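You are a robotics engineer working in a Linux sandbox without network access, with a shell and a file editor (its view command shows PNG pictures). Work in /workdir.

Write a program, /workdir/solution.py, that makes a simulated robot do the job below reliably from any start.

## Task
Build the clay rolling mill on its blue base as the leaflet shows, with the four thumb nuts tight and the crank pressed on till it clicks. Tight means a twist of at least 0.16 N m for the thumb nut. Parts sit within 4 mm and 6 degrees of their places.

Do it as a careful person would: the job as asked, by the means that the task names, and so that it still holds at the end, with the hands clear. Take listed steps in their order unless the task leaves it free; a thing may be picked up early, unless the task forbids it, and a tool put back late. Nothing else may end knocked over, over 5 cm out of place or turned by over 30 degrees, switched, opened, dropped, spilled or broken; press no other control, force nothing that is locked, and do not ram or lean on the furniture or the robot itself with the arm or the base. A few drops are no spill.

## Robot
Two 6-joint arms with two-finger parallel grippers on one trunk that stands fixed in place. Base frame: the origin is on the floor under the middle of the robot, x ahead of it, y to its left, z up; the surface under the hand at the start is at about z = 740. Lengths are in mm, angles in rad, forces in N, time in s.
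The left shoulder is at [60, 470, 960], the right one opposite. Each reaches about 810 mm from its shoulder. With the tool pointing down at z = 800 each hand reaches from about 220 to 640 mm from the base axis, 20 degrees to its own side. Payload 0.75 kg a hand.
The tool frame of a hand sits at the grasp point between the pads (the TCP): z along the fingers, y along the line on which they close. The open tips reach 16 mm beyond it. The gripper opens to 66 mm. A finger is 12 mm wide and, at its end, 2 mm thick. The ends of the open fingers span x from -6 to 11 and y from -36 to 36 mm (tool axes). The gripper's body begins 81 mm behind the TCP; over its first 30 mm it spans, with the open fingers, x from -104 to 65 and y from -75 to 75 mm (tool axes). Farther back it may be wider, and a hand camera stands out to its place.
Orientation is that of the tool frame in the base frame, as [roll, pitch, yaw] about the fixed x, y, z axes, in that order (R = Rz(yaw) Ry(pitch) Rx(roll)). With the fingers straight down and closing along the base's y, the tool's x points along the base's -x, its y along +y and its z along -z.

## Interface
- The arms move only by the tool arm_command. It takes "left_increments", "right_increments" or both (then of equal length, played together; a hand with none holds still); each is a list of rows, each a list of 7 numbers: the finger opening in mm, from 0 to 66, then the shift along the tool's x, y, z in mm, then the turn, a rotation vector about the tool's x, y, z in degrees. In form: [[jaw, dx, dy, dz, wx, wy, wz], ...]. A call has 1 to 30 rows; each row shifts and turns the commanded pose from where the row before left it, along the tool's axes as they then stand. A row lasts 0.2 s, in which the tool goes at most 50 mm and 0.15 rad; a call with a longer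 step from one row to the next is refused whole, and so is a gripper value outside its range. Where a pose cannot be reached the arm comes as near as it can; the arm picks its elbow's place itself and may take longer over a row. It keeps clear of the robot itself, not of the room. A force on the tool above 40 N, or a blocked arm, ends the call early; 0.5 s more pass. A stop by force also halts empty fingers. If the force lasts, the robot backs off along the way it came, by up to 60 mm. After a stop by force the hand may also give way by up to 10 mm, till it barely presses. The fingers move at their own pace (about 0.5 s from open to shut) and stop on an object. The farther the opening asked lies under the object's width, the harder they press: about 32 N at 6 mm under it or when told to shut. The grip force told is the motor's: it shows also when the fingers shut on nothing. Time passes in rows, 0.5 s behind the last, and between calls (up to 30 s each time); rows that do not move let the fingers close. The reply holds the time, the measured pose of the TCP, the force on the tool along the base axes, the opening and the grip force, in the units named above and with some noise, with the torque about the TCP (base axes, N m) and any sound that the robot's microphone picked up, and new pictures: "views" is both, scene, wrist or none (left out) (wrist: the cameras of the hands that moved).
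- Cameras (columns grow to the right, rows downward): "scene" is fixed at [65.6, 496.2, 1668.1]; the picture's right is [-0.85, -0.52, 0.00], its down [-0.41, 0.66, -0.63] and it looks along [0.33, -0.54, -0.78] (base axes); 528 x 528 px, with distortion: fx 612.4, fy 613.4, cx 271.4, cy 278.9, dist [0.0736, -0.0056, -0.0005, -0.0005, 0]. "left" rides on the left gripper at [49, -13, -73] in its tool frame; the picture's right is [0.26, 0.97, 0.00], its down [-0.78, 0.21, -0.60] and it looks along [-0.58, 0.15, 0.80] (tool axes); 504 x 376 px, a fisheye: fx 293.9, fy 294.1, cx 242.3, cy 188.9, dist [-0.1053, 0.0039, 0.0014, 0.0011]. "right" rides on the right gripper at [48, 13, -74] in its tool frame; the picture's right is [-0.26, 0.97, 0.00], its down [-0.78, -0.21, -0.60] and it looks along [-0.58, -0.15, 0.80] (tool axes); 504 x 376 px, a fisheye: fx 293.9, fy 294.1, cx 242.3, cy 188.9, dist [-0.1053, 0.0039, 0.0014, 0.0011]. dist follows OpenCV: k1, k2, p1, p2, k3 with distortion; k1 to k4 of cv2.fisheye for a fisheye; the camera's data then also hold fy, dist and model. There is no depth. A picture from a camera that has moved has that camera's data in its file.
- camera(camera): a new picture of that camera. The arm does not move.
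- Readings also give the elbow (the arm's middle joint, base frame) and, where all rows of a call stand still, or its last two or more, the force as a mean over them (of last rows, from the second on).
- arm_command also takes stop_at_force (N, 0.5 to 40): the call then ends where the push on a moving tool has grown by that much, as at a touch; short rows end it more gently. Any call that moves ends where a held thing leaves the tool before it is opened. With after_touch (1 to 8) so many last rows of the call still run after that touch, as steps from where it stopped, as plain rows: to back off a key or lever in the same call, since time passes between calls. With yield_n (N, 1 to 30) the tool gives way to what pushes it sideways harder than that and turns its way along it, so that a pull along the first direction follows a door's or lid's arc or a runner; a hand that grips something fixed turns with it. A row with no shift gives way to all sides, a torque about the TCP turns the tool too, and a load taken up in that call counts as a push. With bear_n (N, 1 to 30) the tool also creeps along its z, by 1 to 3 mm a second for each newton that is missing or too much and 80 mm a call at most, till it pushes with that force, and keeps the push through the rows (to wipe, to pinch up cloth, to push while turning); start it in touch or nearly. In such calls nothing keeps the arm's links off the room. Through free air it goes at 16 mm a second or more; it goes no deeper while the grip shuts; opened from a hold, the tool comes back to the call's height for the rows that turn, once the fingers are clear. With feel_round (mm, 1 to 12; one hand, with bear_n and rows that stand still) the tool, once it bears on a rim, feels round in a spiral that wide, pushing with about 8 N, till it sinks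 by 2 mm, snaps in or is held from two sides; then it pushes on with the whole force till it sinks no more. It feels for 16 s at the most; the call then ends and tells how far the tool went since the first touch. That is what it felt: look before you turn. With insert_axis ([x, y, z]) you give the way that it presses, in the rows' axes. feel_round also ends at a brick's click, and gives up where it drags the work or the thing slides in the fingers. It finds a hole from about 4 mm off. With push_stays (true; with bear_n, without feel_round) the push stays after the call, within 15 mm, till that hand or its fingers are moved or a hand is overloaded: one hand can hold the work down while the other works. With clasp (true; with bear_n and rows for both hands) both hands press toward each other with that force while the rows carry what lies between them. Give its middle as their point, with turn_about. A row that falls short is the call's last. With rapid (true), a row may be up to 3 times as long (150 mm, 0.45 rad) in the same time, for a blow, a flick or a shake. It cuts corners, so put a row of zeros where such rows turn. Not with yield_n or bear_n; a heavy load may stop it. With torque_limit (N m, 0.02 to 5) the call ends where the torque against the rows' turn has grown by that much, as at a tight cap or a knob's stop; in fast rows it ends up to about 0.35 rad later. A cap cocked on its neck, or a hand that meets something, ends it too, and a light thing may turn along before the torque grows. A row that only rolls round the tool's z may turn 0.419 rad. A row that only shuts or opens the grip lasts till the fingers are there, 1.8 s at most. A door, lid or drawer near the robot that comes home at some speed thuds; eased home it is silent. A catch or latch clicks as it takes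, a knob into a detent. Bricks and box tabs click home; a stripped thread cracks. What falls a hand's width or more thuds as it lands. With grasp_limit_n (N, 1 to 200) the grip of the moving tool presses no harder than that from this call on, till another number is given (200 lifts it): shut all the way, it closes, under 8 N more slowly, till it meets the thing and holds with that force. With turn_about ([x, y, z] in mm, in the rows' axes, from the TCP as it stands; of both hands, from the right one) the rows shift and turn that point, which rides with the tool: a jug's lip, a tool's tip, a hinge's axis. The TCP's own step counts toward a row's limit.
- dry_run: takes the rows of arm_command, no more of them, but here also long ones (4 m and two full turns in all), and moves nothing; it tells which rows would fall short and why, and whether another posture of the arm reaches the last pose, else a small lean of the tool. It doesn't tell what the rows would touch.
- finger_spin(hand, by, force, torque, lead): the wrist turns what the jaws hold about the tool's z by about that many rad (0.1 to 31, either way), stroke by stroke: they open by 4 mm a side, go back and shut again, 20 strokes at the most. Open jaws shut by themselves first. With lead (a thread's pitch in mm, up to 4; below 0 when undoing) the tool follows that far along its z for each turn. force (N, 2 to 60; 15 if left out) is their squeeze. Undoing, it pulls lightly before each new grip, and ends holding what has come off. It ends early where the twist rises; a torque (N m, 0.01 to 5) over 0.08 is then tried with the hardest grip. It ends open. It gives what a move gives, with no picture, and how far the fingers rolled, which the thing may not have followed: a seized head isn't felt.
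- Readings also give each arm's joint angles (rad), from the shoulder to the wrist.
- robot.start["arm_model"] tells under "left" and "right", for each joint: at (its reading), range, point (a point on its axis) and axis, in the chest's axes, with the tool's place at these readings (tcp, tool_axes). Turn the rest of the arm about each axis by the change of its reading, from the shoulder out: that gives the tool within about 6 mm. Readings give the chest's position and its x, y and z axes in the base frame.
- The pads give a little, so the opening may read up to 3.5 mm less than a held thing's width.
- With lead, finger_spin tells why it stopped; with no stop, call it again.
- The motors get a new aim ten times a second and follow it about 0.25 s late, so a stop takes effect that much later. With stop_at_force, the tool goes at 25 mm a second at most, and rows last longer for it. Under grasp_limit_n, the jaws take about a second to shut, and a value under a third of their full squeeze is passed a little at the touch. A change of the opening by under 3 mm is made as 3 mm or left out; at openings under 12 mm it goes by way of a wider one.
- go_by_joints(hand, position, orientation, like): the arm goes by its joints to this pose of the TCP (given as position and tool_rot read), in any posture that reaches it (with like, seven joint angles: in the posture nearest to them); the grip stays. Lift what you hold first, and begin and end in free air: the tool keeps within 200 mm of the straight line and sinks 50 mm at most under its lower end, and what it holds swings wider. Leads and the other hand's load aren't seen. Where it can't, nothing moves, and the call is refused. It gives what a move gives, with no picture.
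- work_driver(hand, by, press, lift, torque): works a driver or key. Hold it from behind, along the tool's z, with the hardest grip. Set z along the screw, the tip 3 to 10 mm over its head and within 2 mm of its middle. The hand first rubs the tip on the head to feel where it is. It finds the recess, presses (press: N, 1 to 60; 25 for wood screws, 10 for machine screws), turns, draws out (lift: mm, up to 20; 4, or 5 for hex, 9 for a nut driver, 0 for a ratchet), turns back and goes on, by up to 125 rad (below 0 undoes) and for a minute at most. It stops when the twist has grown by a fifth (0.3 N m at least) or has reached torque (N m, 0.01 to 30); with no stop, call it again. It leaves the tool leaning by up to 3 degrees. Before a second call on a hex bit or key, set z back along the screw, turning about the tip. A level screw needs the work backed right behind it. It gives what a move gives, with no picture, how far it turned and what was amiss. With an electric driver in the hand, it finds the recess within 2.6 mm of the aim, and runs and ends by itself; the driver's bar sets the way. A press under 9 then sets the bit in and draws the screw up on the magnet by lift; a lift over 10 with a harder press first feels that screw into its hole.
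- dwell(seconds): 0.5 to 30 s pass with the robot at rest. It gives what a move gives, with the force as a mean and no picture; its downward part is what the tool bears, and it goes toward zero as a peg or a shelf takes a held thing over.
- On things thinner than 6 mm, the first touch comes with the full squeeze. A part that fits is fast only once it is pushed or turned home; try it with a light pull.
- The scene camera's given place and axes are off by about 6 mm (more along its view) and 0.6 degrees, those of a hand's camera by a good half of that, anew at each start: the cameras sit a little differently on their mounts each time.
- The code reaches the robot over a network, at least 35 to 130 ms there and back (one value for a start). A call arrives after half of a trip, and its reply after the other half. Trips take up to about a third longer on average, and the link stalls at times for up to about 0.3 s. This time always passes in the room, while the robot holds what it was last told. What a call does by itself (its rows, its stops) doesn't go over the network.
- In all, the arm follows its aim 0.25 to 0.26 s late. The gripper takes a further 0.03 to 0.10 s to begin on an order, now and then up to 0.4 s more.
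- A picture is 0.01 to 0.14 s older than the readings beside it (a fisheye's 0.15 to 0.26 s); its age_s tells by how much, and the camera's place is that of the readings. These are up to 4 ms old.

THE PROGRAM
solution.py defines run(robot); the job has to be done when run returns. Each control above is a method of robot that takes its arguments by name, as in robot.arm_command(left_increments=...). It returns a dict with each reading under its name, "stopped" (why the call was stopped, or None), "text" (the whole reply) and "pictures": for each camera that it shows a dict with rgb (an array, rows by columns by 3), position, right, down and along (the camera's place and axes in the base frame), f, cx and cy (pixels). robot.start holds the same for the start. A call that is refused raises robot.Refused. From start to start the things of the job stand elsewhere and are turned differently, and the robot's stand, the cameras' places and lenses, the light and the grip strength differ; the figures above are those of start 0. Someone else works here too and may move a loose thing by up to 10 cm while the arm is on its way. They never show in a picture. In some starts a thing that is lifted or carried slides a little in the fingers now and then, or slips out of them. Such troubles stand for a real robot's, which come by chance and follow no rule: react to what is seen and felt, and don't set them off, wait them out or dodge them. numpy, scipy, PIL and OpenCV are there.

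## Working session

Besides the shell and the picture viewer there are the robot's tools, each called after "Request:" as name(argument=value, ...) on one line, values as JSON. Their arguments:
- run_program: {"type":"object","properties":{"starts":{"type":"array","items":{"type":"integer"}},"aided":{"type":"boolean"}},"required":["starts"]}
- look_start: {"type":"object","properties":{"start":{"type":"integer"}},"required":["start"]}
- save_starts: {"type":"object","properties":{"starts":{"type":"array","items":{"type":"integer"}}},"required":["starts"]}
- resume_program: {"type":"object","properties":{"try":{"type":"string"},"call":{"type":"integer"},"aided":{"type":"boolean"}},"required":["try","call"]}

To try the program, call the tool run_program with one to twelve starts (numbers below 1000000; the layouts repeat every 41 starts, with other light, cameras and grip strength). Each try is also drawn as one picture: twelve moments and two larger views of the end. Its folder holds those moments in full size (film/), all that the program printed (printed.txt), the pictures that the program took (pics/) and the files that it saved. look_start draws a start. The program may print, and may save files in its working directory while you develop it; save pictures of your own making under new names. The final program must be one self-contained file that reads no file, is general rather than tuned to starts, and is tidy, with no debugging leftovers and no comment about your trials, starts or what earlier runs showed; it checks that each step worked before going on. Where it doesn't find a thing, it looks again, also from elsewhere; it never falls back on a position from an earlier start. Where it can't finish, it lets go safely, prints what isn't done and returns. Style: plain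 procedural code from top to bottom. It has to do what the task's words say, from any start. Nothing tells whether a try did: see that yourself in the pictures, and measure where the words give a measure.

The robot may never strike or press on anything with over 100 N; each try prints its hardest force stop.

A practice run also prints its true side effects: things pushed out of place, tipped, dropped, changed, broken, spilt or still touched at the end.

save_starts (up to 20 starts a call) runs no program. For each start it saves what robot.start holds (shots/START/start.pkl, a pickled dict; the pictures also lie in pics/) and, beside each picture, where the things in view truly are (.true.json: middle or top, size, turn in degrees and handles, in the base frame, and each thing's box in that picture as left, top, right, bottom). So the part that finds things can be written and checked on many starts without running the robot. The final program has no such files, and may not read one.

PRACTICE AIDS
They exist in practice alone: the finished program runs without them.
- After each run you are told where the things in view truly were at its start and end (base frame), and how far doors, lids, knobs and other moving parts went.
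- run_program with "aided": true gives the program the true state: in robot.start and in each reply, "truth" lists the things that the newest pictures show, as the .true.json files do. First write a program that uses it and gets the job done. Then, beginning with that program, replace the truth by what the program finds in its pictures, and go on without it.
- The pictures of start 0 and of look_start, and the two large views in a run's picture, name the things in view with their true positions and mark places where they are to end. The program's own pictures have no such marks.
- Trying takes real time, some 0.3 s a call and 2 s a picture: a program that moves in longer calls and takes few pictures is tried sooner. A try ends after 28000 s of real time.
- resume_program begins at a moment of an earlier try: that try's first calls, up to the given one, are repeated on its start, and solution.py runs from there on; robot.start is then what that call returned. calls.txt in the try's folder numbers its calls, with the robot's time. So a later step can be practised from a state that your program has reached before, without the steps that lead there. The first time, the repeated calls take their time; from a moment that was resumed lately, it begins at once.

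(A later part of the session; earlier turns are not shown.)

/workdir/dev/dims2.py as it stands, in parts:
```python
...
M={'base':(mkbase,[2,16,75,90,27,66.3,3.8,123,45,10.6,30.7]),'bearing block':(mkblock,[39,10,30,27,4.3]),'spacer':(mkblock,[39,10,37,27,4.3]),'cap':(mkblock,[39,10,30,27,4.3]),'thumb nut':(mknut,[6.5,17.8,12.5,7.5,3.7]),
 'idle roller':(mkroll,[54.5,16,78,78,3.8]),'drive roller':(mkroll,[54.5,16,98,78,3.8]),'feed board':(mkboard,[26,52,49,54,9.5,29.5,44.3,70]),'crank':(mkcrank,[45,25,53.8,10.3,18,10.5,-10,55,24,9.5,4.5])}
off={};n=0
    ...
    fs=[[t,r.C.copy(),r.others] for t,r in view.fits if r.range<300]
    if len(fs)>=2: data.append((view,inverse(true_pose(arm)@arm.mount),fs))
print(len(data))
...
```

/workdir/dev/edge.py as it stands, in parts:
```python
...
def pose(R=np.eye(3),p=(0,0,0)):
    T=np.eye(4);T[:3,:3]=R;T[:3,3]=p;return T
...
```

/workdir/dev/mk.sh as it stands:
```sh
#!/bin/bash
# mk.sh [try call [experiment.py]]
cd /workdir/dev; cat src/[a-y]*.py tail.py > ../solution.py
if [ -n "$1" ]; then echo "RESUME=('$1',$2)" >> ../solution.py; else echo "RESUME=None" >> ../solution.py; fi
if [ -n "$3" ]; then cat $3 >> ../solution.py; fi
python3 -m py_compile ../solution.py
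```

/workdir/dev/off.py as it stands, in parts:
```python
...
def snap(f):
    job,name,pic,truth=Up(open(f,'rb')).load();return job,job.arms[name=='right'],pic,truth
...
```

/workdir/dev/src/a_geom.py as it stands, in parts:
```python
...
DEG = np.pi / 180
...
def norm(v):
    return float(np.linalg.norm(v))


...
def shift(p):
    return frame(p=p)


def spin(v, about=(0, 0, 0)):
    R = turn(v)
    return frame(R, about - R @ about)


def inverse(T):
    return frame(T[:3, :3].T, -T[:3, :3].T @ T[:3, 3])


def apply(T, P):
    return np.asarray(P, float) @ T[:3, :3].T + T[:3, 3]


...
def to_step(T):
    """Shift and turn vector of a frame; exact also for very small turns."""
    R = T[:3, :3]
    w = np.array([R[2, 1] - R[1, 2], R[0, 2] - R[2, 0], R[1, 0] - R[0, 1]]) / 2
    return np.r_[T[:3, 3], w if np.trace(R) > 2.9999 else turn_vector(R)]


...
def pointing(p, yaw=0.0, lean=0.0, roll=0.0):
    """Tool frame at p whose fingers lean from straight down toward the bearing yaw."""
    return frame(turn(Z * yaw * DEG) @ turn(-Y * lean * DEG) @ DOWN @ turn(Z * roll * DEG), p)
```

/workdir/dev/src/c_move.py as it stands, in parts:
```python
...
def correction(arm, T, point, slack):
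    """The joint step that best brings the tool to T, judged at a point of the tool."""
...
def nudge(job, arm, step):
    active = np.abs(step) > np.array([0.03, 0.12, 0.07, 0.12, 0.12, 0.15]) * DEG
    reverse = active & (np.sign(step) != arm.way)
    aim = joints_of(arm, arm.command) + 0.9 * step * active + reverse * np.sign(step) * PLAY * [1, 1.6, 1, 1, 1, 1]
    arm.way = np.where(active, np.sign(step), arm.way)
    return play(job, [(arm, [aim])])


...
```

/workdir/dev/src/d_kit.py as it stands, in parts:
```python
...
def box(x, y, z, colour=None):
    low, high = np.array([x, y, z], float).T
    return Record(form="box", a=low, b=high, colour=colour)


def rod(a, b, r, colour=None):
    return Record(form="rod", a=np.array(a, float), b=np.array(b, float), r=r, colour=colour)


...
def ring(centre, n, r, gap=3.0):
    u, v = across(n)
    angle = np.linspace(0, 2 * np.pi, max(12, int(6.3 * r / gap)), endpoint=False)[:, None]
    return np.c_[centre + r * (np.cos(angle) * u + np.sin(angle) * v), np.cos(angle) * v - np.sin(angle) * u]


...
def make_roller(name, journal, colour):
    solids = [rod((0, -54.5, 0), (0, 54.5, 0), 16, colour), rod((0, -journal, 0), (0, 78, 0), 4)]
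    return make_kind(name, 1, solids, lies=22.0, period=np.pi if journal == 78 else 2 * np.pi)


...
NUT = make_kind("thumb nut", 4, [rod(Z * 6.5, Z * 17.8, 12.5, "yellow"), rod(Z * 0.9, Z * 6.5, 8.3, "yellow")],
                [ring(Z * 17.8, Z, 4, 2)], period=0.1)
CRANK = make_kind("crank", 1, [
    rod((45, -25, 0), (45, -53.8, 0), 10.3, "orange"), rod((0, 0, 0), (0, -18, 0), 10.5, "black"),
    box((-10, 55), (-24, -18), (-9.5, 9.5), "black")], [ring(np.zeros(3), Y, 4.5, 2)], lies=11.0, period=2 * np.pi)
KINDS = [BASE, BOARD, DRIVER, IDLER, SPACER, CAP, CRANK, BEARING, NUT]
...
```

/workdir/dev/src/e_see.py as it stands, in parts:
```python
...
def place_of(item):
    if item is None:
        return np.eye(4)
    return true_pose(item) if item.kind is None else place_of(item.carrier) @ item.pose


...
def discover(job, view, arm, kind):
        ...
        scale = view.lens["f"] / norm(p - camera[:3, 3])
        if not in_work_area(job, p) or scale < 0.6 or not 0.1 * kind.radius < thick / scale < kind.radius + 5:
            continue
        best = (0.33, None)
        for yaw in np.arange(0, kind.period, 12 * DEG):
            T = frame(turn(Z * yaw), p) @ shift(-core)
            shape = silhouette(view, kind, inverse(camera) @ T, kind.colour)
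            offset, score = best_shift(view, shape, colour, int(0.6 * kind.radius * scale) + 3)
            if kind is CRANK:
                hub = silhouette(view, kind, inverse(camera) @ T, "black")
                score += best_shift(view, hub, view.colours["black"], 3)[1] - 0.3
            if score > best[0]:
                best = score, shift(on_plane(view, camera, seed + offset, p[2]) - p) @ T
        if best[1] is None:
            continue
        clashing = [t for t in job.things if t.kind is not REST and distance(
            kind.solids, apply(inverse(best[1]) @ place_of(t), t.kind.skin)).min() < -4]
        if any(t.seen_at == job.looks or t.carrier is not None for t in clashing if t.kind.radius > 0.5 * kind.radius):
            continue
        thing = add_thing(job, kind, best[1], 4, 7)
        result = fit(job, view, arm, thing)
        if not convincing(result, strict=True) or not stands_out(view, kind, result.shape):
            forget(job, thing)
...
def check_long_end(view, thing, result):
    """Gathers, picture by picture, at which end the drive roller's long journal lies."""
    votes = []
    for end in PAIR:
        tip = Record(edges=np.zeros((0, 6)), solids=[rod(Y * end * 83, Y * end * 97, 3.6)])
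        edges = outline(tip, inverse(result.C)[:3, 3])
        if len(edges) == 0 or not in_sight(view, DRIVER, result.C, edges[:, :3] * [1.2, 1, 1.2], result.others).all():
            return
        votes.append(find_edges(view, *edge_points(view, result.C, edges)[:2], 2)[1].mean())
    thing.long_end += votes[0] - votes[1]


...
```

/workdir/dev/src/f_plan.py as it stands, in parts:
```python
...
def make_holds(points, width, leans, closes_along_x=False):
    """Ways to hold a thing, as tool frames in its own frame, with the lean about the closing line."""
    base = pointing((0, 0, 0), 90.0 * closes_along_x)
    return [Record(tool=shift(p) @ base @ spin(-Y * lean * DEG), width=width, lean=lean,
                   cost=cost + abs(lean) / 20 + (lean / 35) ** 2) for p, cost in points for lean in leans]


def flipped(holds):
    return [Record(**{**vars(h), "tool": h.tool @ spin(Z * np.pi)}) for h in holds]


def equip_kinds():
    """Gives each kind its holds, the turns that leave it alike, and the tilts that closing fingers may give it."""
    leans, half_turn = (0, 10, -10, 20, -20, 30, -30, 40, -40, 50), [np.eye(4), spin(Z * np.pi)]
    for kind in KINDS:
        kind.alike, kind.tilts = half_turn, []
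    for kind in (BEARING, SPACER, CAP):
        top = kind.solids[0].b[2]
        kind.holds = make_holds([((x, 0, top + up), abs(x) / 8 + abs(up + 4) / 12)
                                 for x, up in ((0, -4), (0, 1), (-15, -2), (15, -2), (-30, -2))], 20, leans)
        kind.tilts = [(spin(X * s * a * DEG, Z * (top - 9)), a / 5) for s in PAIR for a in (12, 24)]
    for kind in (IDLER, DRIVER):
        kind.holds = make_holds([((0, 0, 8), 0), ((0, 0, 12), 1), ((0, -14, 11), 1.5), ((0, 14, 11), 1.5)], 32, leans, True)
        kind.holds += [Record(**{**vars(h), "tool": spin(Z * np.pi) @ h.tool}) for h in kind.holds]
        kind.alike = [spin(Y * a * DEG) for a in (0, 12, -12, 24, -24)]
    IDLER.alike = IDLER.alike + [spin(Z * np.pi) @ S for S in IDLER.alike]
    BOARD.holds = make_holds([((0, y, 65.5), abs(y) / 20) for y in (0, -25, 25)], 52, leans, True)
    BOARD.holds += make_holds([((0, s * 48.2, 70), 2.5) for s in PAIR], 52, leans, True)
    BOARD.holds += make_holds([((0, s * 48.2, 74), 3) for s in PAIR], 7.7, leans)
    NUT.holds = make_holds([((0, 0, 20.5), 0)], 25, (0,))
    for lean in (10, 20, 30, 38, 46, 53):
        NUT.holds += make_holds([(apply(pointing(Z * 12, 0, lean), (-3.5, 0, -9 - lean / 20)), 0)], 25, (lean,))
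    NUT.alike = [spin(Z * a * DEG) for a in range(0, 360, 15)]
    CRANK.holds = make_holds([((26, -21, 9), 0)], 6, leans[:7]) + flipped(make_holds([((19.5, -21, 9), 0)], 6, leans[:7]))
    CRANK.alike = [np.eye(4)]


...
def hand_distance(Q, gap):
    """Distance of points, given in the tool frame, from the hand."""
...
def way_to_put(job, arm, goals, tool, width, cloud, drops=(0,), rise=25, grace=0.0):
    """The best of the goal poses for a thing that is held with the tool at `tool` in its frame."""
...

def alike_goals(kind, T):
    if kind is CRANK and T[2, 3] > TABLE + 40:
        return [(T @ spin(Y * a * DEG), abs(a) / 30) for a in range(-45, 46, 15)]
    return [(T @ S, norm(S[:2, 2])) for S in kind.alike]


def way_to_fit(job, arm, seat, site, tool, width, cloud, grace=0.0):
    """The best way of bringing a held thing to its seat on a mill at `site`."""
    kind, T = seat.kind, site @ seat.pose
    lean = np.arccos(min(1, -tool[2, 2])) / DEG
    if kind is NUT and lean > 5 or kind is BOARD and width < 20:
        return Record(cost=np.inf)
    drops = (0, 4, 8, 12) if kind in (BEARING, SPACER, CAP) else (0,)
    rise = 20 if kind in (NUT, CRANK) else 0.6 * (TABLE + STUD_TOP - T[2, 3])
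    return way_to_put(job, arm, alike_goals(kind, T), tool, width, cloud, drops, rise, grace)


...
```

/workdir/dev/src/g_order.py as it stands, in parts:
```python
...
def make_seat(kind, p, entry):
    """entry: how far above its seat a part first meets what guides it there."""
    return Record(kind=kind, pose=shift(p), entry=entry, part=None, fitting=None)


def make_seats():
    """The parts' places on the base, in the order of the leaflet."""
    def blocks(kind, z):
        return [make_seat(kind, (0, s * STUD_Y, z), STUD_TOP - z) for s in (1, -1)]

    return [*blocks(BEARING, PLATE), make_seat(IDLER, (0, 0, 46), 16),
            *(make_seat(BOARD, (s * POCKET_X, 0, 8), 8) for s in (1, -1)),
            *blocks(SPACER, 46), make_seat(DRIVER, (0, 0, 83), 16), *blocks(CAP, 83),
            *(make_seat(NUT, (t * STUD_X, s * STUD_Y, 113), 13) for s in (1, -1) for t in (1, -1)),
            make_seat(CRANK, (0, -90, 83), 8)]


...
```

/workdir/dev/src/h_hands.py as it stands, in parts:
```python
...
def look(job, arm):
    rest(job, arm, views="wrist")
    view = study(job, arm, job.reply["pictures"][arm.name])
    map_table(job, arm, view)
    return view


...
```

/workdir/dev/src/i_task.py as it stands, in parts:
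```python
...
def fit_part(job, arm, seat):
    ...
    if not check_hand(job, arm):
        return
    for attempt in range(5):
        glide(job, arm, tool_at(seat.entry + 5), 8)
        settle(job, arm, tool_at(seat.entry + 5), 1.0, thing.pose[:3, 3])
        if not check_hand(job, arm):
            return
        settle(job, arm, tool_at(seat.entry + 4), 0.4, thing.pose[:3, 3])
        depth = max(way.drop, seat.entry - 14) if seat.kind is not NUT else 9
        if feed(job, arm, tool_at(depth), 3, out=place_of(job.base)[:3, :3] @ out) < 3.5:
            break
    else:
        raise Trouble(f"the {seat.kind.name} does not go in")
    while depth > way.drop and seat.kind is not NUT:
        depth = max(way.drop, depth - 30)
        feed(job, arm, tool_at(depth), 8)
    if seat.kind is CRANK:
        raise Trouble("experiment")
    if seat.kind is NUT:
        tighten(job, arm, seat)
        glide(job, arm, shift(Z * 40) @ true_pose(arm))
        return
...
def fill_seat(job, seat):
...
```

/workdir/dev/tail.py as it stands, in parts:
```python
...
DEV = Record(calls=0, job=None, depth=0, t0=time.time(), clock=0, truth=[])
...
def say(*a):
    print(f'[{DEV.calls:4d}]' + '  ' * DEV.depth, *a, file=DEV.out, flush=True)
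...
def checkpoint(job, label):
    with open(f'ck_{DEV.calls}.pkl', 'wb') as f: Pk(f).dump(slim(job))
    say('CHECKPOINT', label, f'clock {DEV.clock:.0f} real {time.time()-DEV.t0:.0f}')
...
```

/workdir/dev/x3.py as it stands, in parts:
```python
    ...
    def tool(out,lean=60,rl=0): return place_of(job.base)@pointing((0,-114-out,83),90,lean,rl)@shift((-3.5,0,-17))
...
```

```bash
cd /workdir && grep -v "look\|settle" runs/024_start3/out.txt | cut -c1-430; ls runs/024_start3/n*
```

```text
[ 447] CHECKPOINT fit_part clock 0 real 7
[ 447] fit_part right seat:crank[  0. -90.  83.]
[ 456]   feed [364.4 -68.  833.9] miss [ 1.4 -0.8  0.5] [ 0.2  0.  -0.1] F [-10.3 -15.3   0. ]
[ 456] on tool [363.  -67.2 833.3] [0. 0. 0.] F [-10.3, -15.3, 0.0] gap 6.8 crank ([359.0, -75.0, 824.0], 1.0, 90) drv ([336.0, 33.0, 822.0], -180.0, 90) base ([336.0, 42.0, 803.0], -89.0, 0) {}
[ 457] near tool [363.6 -59.3 833.1] [-0.1  0.1  0.3] F [-9.9, -16.7, 0.5] gap 6.8 crank ([360.0, -67.0, 824.0], 1.0, 90) drv ([336.0, 33.0, 822.0], -180.0, 90) base ([336.0, 42.0, 803.0], -89.0, 0) {}
[ 458] bear 8 tool [366.6 -57.  832.1] [-1.1  0.3  0.2] F [-11.2, -24.2, 3.0] gap 6.8 crank ([362.0, -66.0, 823.0], 2.0, 90) drv ([337.0, 34.0, 822.0], -178.0, 90) base ([336.0, 42.0, 803.0], -89.0, 0) {}
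[ 458] ["right joints allow a turn about the tool's z of: [2.094, -4.014]"]
[ 459] !! arm_command stopped: stopped in row 11 (right hand): the force on the tool passed its limit at 40 N (the readin | heard: snap / stops so far: 1, the hardest at 40 N
[ 459] bear 14 tool [367.8 -55.4 832.3] [-2.   0.7  0.4] F [8.1, 9.8, 4.4] gap 7.1 crank ([363.0, -64.0, 823.0], 2.0, 90) drv ([337.0, 34.0, 822.0], -178.0, 90) base ([336.0, 42.0, 803.0], -88.0, 0) {'heard': 'snap', 'stops so far': '1, the hardest at 40 N'}
[ 459] ["right joints allow a turn about the tool's z of: [2.094, -4.014]", 'heard: snap', 'stops so far: 1, the hardest at 40 N', 'stopped in row 11 (right hand): the force on the tool passed its limit at 40 N (the readings are from after the stop); the commanded pose is now the measured one']
[ 460] !! arm_command stopped: stopped in row 4 (right hand): the force on the tool passed its limit at 40 N (the reading | stops so far: 2, the hardest at 40 N
[ 460] bear 20 tool [371.5 -53.  833.3] [-3.3  1.   1.3] F [9.3, 13.9, 3.9] gap 7.1 crank ([368.0, -62.0, 825.0], 3.0, 90) drv ([340.0, 36.0, 823.0], -175.0, 90) base ([338.0, 44.0, 803.0], -87.0, 0) {'stops so far': '2, the hardest at 40 N'}
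[ 460] ["right joints allow a turn about the tool's z of: [2.094, -3.84]", 'stops so far: 2, the hardest at 40 N', 'stopped in row 4 (right hand): the force on the tool passed its limit at 40 N (the readings are from after the stop); the commanded pose is now the measured one']
[ 461] !! arm_command stopped: stopped in row 5 (right hand): the force on the tool passed its limit at 40 N (the reading | stops so far: 3, the hardest at 40 N
[ 461] bear 25 tool [379.5 -48.1 834.3] [-4.4  1.1  2.6] F [10.7, 14.8, 3.4] gap 7.1 crank ([376.0, -57.0, 826.0], 5.0, 89) drv ([344.0, 39.0, 824.0], -171.0, 89) base ([342.0, 48.0, 803.0], -84.0, 0) {'stops so far': '3, the hardest at 40 N'}
[ 461] ["right joints allow a turn about the tool's z of: [2.094, -3.84]", 'stops so far: 3, the hardest at 40 N', 'stopped in row 5 (right hand): the force on the tool passed its limit at 40 N (the readings are from after the stop); the commanded pose is now the measured one']
[ 462] !! arm_command stopped: stopped in row 4 (right hand): the force on the tool passed its limit at 40 N (the reading | stops so far: 4, the hardest at 40 N
[ 462] bear 30 tool [383.4 -46.1 835. ] [-5.2  1.5  3.6] F [12.5, 15.3, 2.0] gap 7.5 crank ([380.0, -55.0, 826.0], 7.0, 89) drv ([346.0, 41.0, 824.0], -169.0, 89) base ([344.0, 50.0, 803.0], -83.0, 0) {'stops so far': '4, the hardest at 40 N'}
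[ 462] ["right joints allow a turn about the tool's z of: [2.094, -3.84]", 'stops so far: 4, the hardest at 40 N', 'stopped in row 4 (right hand): the force on the tool passed its limit at 40 N (the readings are from after the stop); the commanded pose is now the measured one']
[ 462] END clock 677 real 40
runs/024_start3/n08.png
runs/024_start3/n14.png
runs/024_start3/n20.png
runs/024_start3/n25.png
runs/024_start3/n30.png
```

```bash
cd /workdir/dev
export OMP_NUM_THREADS=1; sed -i "s/'crank':(mkcrank,\[45,25,53.8,10.3,18,10.5,-10,55,24,9.5,4.5\])/'crank':(mkcrank,[45,24.5,54,10.8,16,10.8,-10,55,24,9.5,5.5])/; s/if len(fs)>=2: data/if len(fs)>=1 and any(f[0].kind is CRANK for f in fs): data/" dims2.py; timeout 550 python3 dims2.py '0[12][0-9]_*' 1 2>&1 | grep -v "^[a-bd-z]\|^cap"; python3 - <<'E'
import cv2,numpy as np,glob
from off import *
ims=[]
for f in ('020_start3/s0752','020_start3/s0754','020_start3/s0770'):
    job,arm,pic,tr=snap('../runs/'+f+'.pkl');im=pic['rgb'][::-1,::-1,::-1]
    im=(255*(im/255.)**.55).astype(np.uint8)
    ims.append(cv2.resize(im[100:376,130:380],None,fx=2.2,fy=2.2,interpolation=cv2.INTER_CUBIC))
cv2.imwrite('../pics/m.png',np.hstack(ims))
E
```

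```text
31
0 0.7855449904810036
1 0.6535900999395499
2 0.6280008724570187
3 0.6287842982282098
4 0.6061069045198026
crank [46.1 22.7 51.5 10.2 15.3 10.6 -9.6 55.6 23.   9.5  5.2] was [45, 24.5, 54, 10.8, 16, 10.8, -10, 55, 24, 9.5, 5.5]
```

View /workdir/pics/m.png

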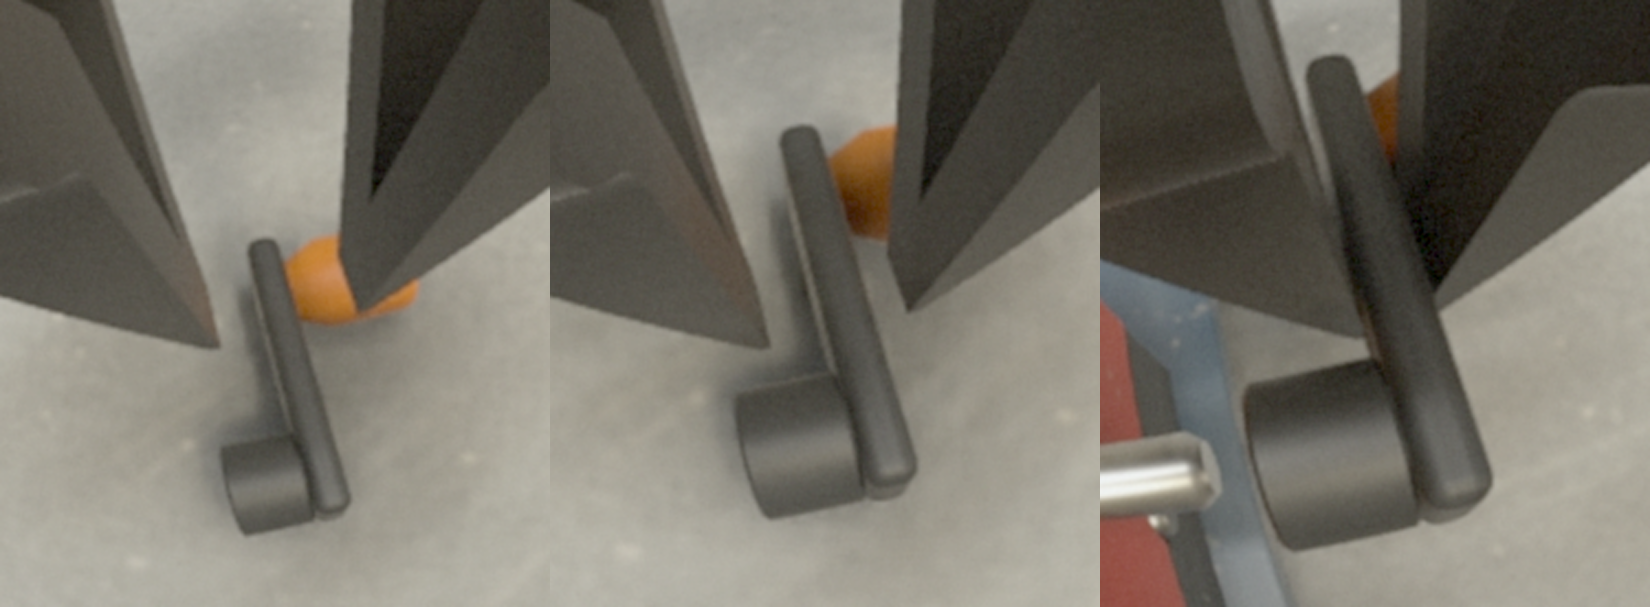

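```bash
cd /workdir/dev && cat > ed.py <<'E'
def sub(f,a,b):
    f='/workdir/dev/'+f
    s=open(f).read(); assert a in s,(f,a); open(f,'w').write(s.replace(a,b,1))
def fun(f,name,new):
    """replace a top-level function"""
    import re
    f='/workdir/dev/'+f;s=open(f).read()
    m=re.search(r'^def '+name+r'\(.*?(?=^\S|\Z)',s,re.S|re.M) 
    a=s.index('def '+name+'(');m=re.search(r'\n\n\n(?=\S)|\n*\Z',s[a:]);b=a+m.start()
    new=new.strip('\n')
    s=s[:a]+new+s[b:] if new else s[:a]+s[a+m.end():]
    open(f,'w').write(s)
E
python3 - <<'E'
from ed import *
sub('src/d_kit.py','''    rod((45, -25, 0), (45, -53.8, 0), 10.3, "orange"), rod((0, 0, 0), (0, -18, 0), 10.5, "black"),
    box((-10, 55), (-24, -18), (-9.5, 9.5), "black")], [ring(np.zeros(3), Y, 4.5, 2)]''','''    rod((45.5, -24.5, 0), (45.5, -52.5, 0), 10.2, "orange"), rod((0, -0.4, 0), (0, -16, 0), 10.8, "black"),
    box((-9.5, 55), (-23.6, -16.3), (-9.3, 9.3), "black")], [ring(np.zeros(3), Y, 5.5, 2)]''')
sub('src/d_kit.py','rod((0, -journal, 0), (0, 78, 0), 4)]','rod((0, 0.6 - journal, 0), (0, 77.4, 0), 4.9)]')
sub('src/e_see.py','rod(Y * end * 83, Y * end * 97, 3.6)','rod(Y * end * 83, Y * end * 96, 4.5)')
sub('src/f_plan.py','''    CRANK.holds = make_holds([((26, -21, 9), 0)], 6, leans[:7]) + flipped(make_holds([((19.5, -21, 9), 0)], 6, leans[:7]))
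''','''    CRANK.holds = []
    for lean, (side, cost) in product(leans[:7], ((1, 0), (-1, 2.5))):
        tip = pointing((20.5, -20, -1.5), 90 - 90 * side, side * lean)
        CRANK.holds += [Record(tool=tip @ shift((-3.8, 0, -17)), width=7.5, lean=lean, cost=cost + abs(lean) / 20)]
''')
fun('src/f_plan.py','flipped','')
fun('src/f_plan.py','alike_goals','''def alike_goals(kind, T):
    return [(T @ S, norm(S[:2, 2])) for S in kind.alike]''')
sub('src/f_plan.py','''    drops = (0, 4''','''    if kind is CRANK:
        # With its arm raised and the fingers leaning toward the gap between the nuts, there is most room for them.
        raised = 12 * DEG - np.arctan2(tool[0, 2], -tool[2, 2])
        goals = [(shift(-8 * T[:3, 1]) @ T @ spin(-Y * raised), max(0, 22 - raised / DEG) / 5)]
        way = way_to_put(job, arm, goals, tool, width, cloud, grace=grace + 4, rise=0)
        return Record(cost=way.cost, goal=T @ spin(-Y * raised), drop=0)
    drops = (0, 4''')
sub('src/f_plan.py','rise = 20 if kind in (NUT, CRANK) else','rise = 20 if kind is NUT else')
sub('src/g_order.py','make_seat(CRANK, (0, -90, 83), 8)','make_seat(CRANK, (0, -81, 83), 17)')
sub('src/i_task.py','''        depth = max(way.drop, seat.entry - 14) if seat.kind is not NUT else 9''','''        depth = max(way.drop, seat.entry - 14) if seat.kind not in (NUT, CRANK) else 9''')
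sub('src/i_task.py','while depth > way.drop and seat.kind is not NUT:','while depth > way.drop and seat.kind not in (NUT, CRANK):')
E
cat > x7.py <<'E'
def experiment(job):
    job.seats[14].pose=shift((0,-81,83));job.seats[14].entry=17
    arm=job.arms[1];seat=job.seats[14];job.robot=DEV.robot
    try: fill_seat(job,seat)
    except Trouble as t: say(t)
    crank=arm.held
    B=place_of(job.base);G=inverse(B)@place_of(crank);raised=np.arctan2(G[2,0],G[0,0])
    def st(l):
        tr={t['name']:(t['centre'],t['yaw'],t['tilt']) for t in DEV.truth}
        m=to_step(inverse(B@seat.pose)@place_of(crank)@spin(Y*raised))
        say(l,'hub',m[:3],m[3:]/DEG,'cmd-read',arm.command[:3,3]-arm.read[:3,3],'F',job.reply['right_contact_force'],'gap',arm.gap,'crank',tr.get('hand crank'),'drv',tr.get('drive roller'),'base',tr.get('rolling mill base'),job.reply.get('heard'))
    st('on');checkpoint(job,'on')
    for k in range(22):
        y=(inverse(B@seat.pose)@place_of(crank))[1,3]
        T=B@seat.pose@shift(Y*(y+2))@spin(X*1*DEG)@spin(-Y*raised)@inverse(crank.pose)
        ok=nudge(job,arm,correction(arm,T,crank.pose[:3,3],(.5,.5,.5))[0]);st(k)
        if not ok or job.reply.get('heard'): break
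    look(job,arm)
E
./mk.sh 020_start3 750 x7.py; export OMP_NUM_THREADS=1; python3 - <<'E'
from off import *
for h in CRANK.holds: print(h.lean,h.tool[:3,3],h.tool[:3,2],h.tool[:3,0],h.cost, round(hand_distance(apply(inverse(h.tool),CRANK.cloud),21.5).min(),1),round(hand_distance(apply(inverse(h.tool),CRANK.cloud),16.5).min(),1))
E
```

```text
0 [ 24.3 -20.   15.5] [ 0.  0. -1.] [-1.  0.  0.] 0.0 3.2 3.2
0 [ 16.7 -20.   15.5] [ 0.  0. -1.] [ 1. -0.  0.] 2.5 2.8 2.8
10 [ 21.29 -20.    15.9 ] [ 0.17  0.   -0.98] [-0.98  0.   -0.17] 0.5 1.7 1.7
10 [ 13.81 -20.    14.58] [ 0.17 -0.   -0.98] [ 0.98 -0.    0.17] 3.0 0.8 0.8
-10 [ 27.19 -20.    14.58] [-0.17  0.   -0.98] [-0.98  0.    0.17] 0.5 3.9 4.0
-10 [ 19.71 -20.    15.9 ] [-0.17  0.   -0.98] [ 0.98 -0.   -0.17] 3.0 3.7 3.8
20 [ 18.26 -20.    15.77] [ 0.34  0.   -0.94] [-0.94  0.   -0.34] 1.0 -0.4 -0.4
20 [ 11.11 -20.    13.18] [ 0.34 -0.   -0.94] [ 0.94 -0.    0.34] 3.5 -1.1 -1.4
-20 [ 29.89 -20.    13.18] [-0.34  0.   -0.94] [-0.94  0.    0.34] 1.0 2.8 2.8
-20 [ 22.74 -20.    15.77] [-0.34  0.   -0.94] [ 0.94 -0.   -0.34] 3.5 3.9 3.9
30 [ 15.29 -20.    15.12] [ 0.5   0.   -0.87] [-0.87  0.   -0.5 ] 1.5 -2.4 -2.7
30 [  8.71 -20.    11.32] [ 0.5  -0.   -0.87] [ 0.87 -0.    0.5 ] 4.0 -3.1 -3.6
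-30 [ 32.29 -20.    11.32] [-0.5   0.   -0.87] [-0.87  0.    0.5 ] 1.5 -0.5 -0.5
-30 [ 25.71 -20.    15.12] [-0.5   0.   -0.87] [ 0.87 -0.   -0.5 ] 4.0 1.2 1.2
```

```bash
cd /workdir/dev && sed -i 's/tip = pointing((20.5, -20, -1.5)/tip = pointing((20.7 + 0.12 * lean, -20, -1.5)/' src/f_plan.py && ./mk.sh 020_start3 750 x7.py
```

```text
(no output)
```

Request:
resume_program(try="020_start3", call=750, aided=true)

```text
start 3: the program ran to its end; ended at 1197 s after 53 calls; force stops 0; side effects: sr crank is still touched; picture: runs/025_start3/film.png
truly, at the start (base frame, mm): bearing block middle [343.0, 196.0, 755.0], turned 79.0 degrees; bearing block middle [502.0, -350.0, 755.0], turned -118.0 degrees; spacer block middle [343.0, 381.0, 758.0], turned 32.0 degrees; spacer block middle [315.0, -320.0, 758.0], turned -13.0 degrees; cap block middle [595.0, 278.0, 755.0], turned -174.0 degrees; cap block middle [613.0, -50.0, 755.0], turned -168.0 degrees; idle roller middle [447.0, 323.0, 762.0], turned 168.0 degrees; drive roller middle [513.0, 298.0, 762.0], turned 167.0 degrees; feed board middle [508.0, -138.0, 775.0], turned -62.0 degrees; feed board middle [543.0, -276.0, 775.0], turned 0.0 degrees; thumb nut middle [310.0, -31.0, 749.0], turned -45.0 degrees; thumb nut middle [342.0, 281.0, 749.0], turned -83.0 degrees; thumb nut middle [396.0, -181.0, 749.0], turned 81.0 degrees; thumb nut middle [400.0, -82.0, 749.0], turned 127.0 degrees; hand crank middle [399.0, -293.0, 751.0], turned -24.0 degrees; rolling mill base middle [470.0, 50.0, 803.0], turned -90.0 degrees
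truly, at the end (base frame, mm): bearing block middle [335.0, 107.0, 771.0], turned 91.0 degrees; bearing block middle [337.0, -25.0, 771.0], turned 91.0 degrees; spacer block middle [335.0, 108.0, 804.0], turned 91.0 degrees; spacer block middle [338.0, -25.0, 804.0], turned -89.0 degrees; cap block middle [335.0, 108.0, 838.0], turned 91.0 degrees; cap block middle [338.0, -25.0, 838.0], turned 92.0 degrees; idle roller middle [336.0, 41.0, 785.0], turned -179.0 degrees; drive roller middle [337.0, 33.0, 822.0], turned -179.0 degrees; feed board middle [380.0, 42.0, 782.0], turned -89.0 degrees; feed board middle [290.0, 40.0, 782.0], turned 91.0 degrees; thumb nut middle [361.0, 108.0, 862.0], turned -74.0 degrees; thumb nut middle [310.0, -25.0, 862.0], turned 83.0 degrees; thumb nut middle [364.0, -24.0, 862.0], turned 45.0 degrees; hand crank middle [360.0, -66.0, 832.0], turned 2.0 degrees; rolling mill base middle [336.0, 42.0, 803.0], turned -89.0 degrees; roller rest middle [480.0, 316.0, 746.0], turned -103.0 degrees
```

```bash
cd /workdir && cat runs/025_start3/out.txt | cut -c1-300
```

```text
[ 750] CHECKPOINT fill_seat clock 0 real 279
[ 750] fill_seat seat:crank[  0. -81.  83.]
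[ 750]   take crank#102@[ 390. -261.  751.] way(right c1.3 lean-10 at[ 26.2 -20.   14.6] jaw21.5)
[ 752]     look r gap22.1 cra102:1.0/0.8/s4.5
[ 754]     look r gap22.1 cra102:1.0/0.9/s3.4
[ 762]     settle True [ 0.5 -0.2  1. ] [-1.2 -0.1  0.4] F [-3.  -1.7 -8. ]
[ 767]     settle True [-1.1  0.  -0.5] [-1.5  0.1  0.4] F [11.9  4.3 -7.4]
[ 768]     grip r 0 gap 6.8 force 29.0
[ 770]     look r gap6.8 cra102:1.0/0.9/s2.4 HELD  [27.5 19.7 20.6]
[ 770]   take -> True
[ 770]   CHECKPOINT fit_part clock 1167 real 287
[ 770]   fit_part right seat:crank[  0. -81.  83.]
[ 772]     look r gap6.8 bas65:0.9/0.9/s0.7 spa101:0.9/1.0/s1.8 cap68:1.0/1.0/s2.7 bea107:1.0/0.9/s1.0 cra102:0.9/0.9/s1.0 thu94:1.0/0.8/s1.3 HELD  [27.5 19.7 20.5]
[ 775]     settle True [-0.1 -0.6 -0.8] [-0.4  0.1  0.2] F [-2.7 -3.8  1.6]
[ 776]     look r gap6.8 bas65:0.8/0.9/s1.1 dri76:0.5/0.8/s1.8 spa101:0.9/1.0/s2.0 cap68:1.0/1.0/s2.5 bea107:0.9/1.0/s1.2 cra102:0.8/0.9/s1.2 thu94:0.8/0.8/s1.1 HELD  [27.5 19.8 20.5]
[ 782]     settle True [ 0.3 -0.1 -0.6] [ 0.1 -0.5  0. ] F [-6.1 -6.5  1.2]
[ 783]     feed [361.4 -67.9 849.2] miss [ 0.5 -0.8 -0.9] [-0.2 -0.   0.3] F [ -5.9 -15.2   1. ]
[ 783] experiment
[ 783] on hub [-0.4 -7.9  1. ] [ 0.2 -0.  -0.3] cmd-read [ 0.2 -0.1 -4.1] F [-5.9, -15.2, 1.0] gap 6.8 crank ([358.0, -74.0, 832.0], 1.0, 91) drv ([336.0, 33.0, 822.0], -179.0, 90) base ([336.0, 42.0, 803.0], -89.0, 0) None
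[ 783] CHECKPOINT on clock 1182 real 295
[ 784] 0 hub [-0.5 -6.6  1. ] [ 0.3 -0.2 -0.2] cmd-read [ 0.5 -0.2 -4.8] F [-6.9, -15.8, 0.7] gap 6.8 crank ([358.0, -73.0, 831.0], 1.0, 91) drv ([336.0, 33.0, 822.0], -179.0, 90) base ([336.0, 42.0, 803.0], -89.0, 0) None
[ 785] 1 hub [-0.6 -3.   0.8] [ 0.4 -0.3  0.2] cmd-read [ 0.8 -2.7 -5.3] F [-7.8, -14.6, 0.7] gap 6.8 crank ([358.0, -69.0, 831.0], 1.0, 91) drv ([336.0, 33.0, 822.0], -179.0, 90) base ([336.0, 42.0, 803.0], -89.0, 0) None
[ 786] 2 hub [-0.5 -2.2  0. ] [ 0.3 -0.3  0.2] cmd-read [ 1.1 -2.4 -5.2] F [-8.2, -15.5, 0.5] gap 6.8 crank ([358.0, -68.0, 831.0], 1.0, 91) drv ([336.0, 33.0, 822.0], -179.0, 90) base ([336.0, 42.0, 803.0], -89.0, 0) None
[ 787] 3 hub [-0.4 -2.1  0. ] [ 0.3 -0.2  0. ] cmd-read [ 1.2 -1.1 -5. ] F [-4.2, -7.0, 3.8] gap 6.8 crank ([359.0, -68.0, 831.0], 1.0, 91) drv ([336.0, 33.0, 822.0], -179.0, 90) base ([336.0, 42.0, 803.0], -89.0, 0) None
[ 788] 4 hub [-0.1 -1.9 -0. ] [ 0.4 -0.3  0. ] cmd-read [ 1.2 -0.  -4.9] F [-8.5, -15.6, 3.1] gap 6.8 crank ([359.0, -68.0, 831.0], 1.0, 91) drv ([336.0, 33.0, 822.0], -179.0, 90) base ([336.0, 42.0, 803.0], -89.0, 0) None
[ 789] 5 hub [ 0.6 -1.3 -0. ] [ 0.2 -0.5 -0. ] cmd-read [ 0.6  0.6 -4.9] F [-10.3, -21.6, 3.8] gap 6.8 crank ([359.0, -68.0, 831.0], 1.0, 91) drv ([336.0, 33.0, 822.0], -179.0, 90) base ([336.0, 42.0, 803.0], -89.0, 0) None
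[ 790] 6 hub [ 0.7 -1.1  0.1] [ 0.2 -0.3 -0. ] cmd-read [-0.1  2.  -4.2] F [-9.2, -20.8, 0.9] gap 6.8 crank ([359.0, -67.0, 831.0], 1.0, 91) drv ([336.0, 33.0, 822.0], -179.0, 90) base ([336.0, 42.0, 803.0], -89.0, 0) None
[ 791] 7 hub [ 0.8 -0.9  0.1] [ 0.2 -0.3 -0. ] cmd-read [-0.8  3.3 -3.4] F [-8.9, -18.9, 1.7] gap 6.8 crank ([359.0, -67.0, 831.0], 1.0, 90) drv ([336.0, 33.0, 822.0], -179.0, 90) base ([336.0, 42.0, 803.0], -89.0, 0) None
[ 792] 8 hub [ 1.  -0.7  0.2] [ 0.2 -0.3 -0.3] cmd-read [-1.6  4.8 -2.7] F [-8.2, -21.2, 1.6] gap 6.8 crank ([359.0, -67.0, 831.0], 1.0, 90) drv ([337.0, 33.0, 822.0], -179.0, 90) base ([336.0, 42.0, 803.0], -89.0, 0) None
[ 793] 9 hub [ 1.2 -0.7  0.3] [ 0.1 -0.5 -0.2] cmd-read [-2.7  6.2 -2.1] F [-5.5, -16.6, 2.7] gap 6.8 crank ([360.0, -67.0, 831.0], 1.0, 90) drv ([337.0, 33.0, 822.0], -179.0, 90) base ([336.0, 42.0, 803.0], -89.0, 0) None
[ 794] 10 hub [ 1.4 -0.5  0.2] [ 0.1 -0.6 -0.1] cmd-read [-3.8  7.6 -1.5] F [-8.4, -24.2, 1.8] gap 6.8 crank ([360.0, -67.0, 831.0], 1.0, 90) drv ([337.0, 33.0, 822.0], -179.0, 90) base ([336.0, 42.0, 803.0], -89.0, 0) None
[ 795] 11 hub [ 1.5 -0.4  0.2] [ 0.  -0.6 -0.1] cmd-read [-5.1  9.  -1. ] F [-9.6, -27.9, 1.9] gap 6.8 crank ([360.0, -67.0, 831.0], 2.0, 90) drv ([337.0, 33.0, 822.0], -179.0, 90) base ([336.0, 42.0, 803.0], -89.0, 0) None
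[ 796] 12 hub [ 1.5 -0.4 -0. ] [ 0.  -0.6 -0.1] cmd-read [-6.4 10.5 -0.3] F [-6.0, -22.5, 2.9] gap 6.8 crank ([360.0, -67.0, 831.0], 2.0, 90) drv ([337.0, 33.0, 822.0], -179.0, 90) base ([336.0, 42.0, 803.0], -89.0, 0) None
[ 797] 13 hub [ 1.5 -0.4 -0.1] [-0.2 -0.6 -0.2] cmd-read [-7.6 11.9  0.2] F [-6.6, -27.3, 0.4] gap 6.8 crank ([360.0, -67.0, 831.0], 2.0, 90) drv ([337.0, 33.0, 822.0], -179.0, 90) base ([336.0, 42.0, 803.0], -89.0, 0) None
[ 798] 14 hub [ 1.4 -0.3 -0. ] [-0.1 -0.8 -0.1] cmd-read [-8.8 13.3  0.6] F [-8.0, -29.2, 0.7] gap 6.8 crank ([360.0, -67.0, 831.0], 2.0, 90) drv ([337.0, 33.0, 822.0], -179.0, 90) base ([336.0, 42.0, 803.0], -89.0, 0) None
[ 799] 15 hub [ 1.4 -0.3  0.1] [-0.2 -0.8 -0. ] cmd-read [-10.1  14.7   1. ] F [-2.1, -19.9, 3.8] gap 6.8 crank ([360.0, -67.0, 831.0], 2.0, 90) drv ([337.0, 33.0, 822.0], -179.0, 90) base ([336.0, 42.0, 803.0], -89.0, 0) None
[ 800] 16 hub [ 1.3 -0.   0.1] [-0.2 -0.9  0.1] cmd-read [-11.2  15.9   1.4] F [-5.1, -28.6, 1.8] gap 6.8 crank ([360.0, -66.0, 831.0], 2.0, 90) drv ([337.0, 33.0, 822.0], -179.0, 90) base ([336.0, 42.0, 803.0], -89.0, 0) None
[ 801] 17 hub [1.4 0.  0.1] [-0.3 -1.  -0.1] cmd-read [-12.3  17.2   1.8] F [-5.9, -34.1, -0.1] gap 6.8 crank ([360.0, -66.0, 831.0], 2.0, 90) drv ([337.0, 33.0, 822.0], -179.0, 90) base ([336.0, 42.0, 803.0], -89.0, 0) None
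[ 802] !! arm_command stopped: None | heard: snap
[ 802] 18 hub [1.1 0.9 0.5] [-0.3 -0.9 -0.2] cmd-read [-13.1  17.8   1.9] F [-5.3, -31.8, 0.8] gap 6.8 crank ([360.0, -66.0, 832.0], 2.0, 90) drv ([337.0, 33.0, 822.0], -179.0, 90) base ([336.0, 42.0, 803.0], -89.0, 0) snap
[ 803] look r gap6.8 fee72:0.8/1.0/s1.1 spa101:0.8/1.0/s2.0 cap68:0.8/1.0/s2.5 cra102:0.7/0.9/s1.2 thu95:0.9/0.7/s1.0 HELD  [27.6 19.7 20.6]
[ 803] END clock 1197 real 308
```

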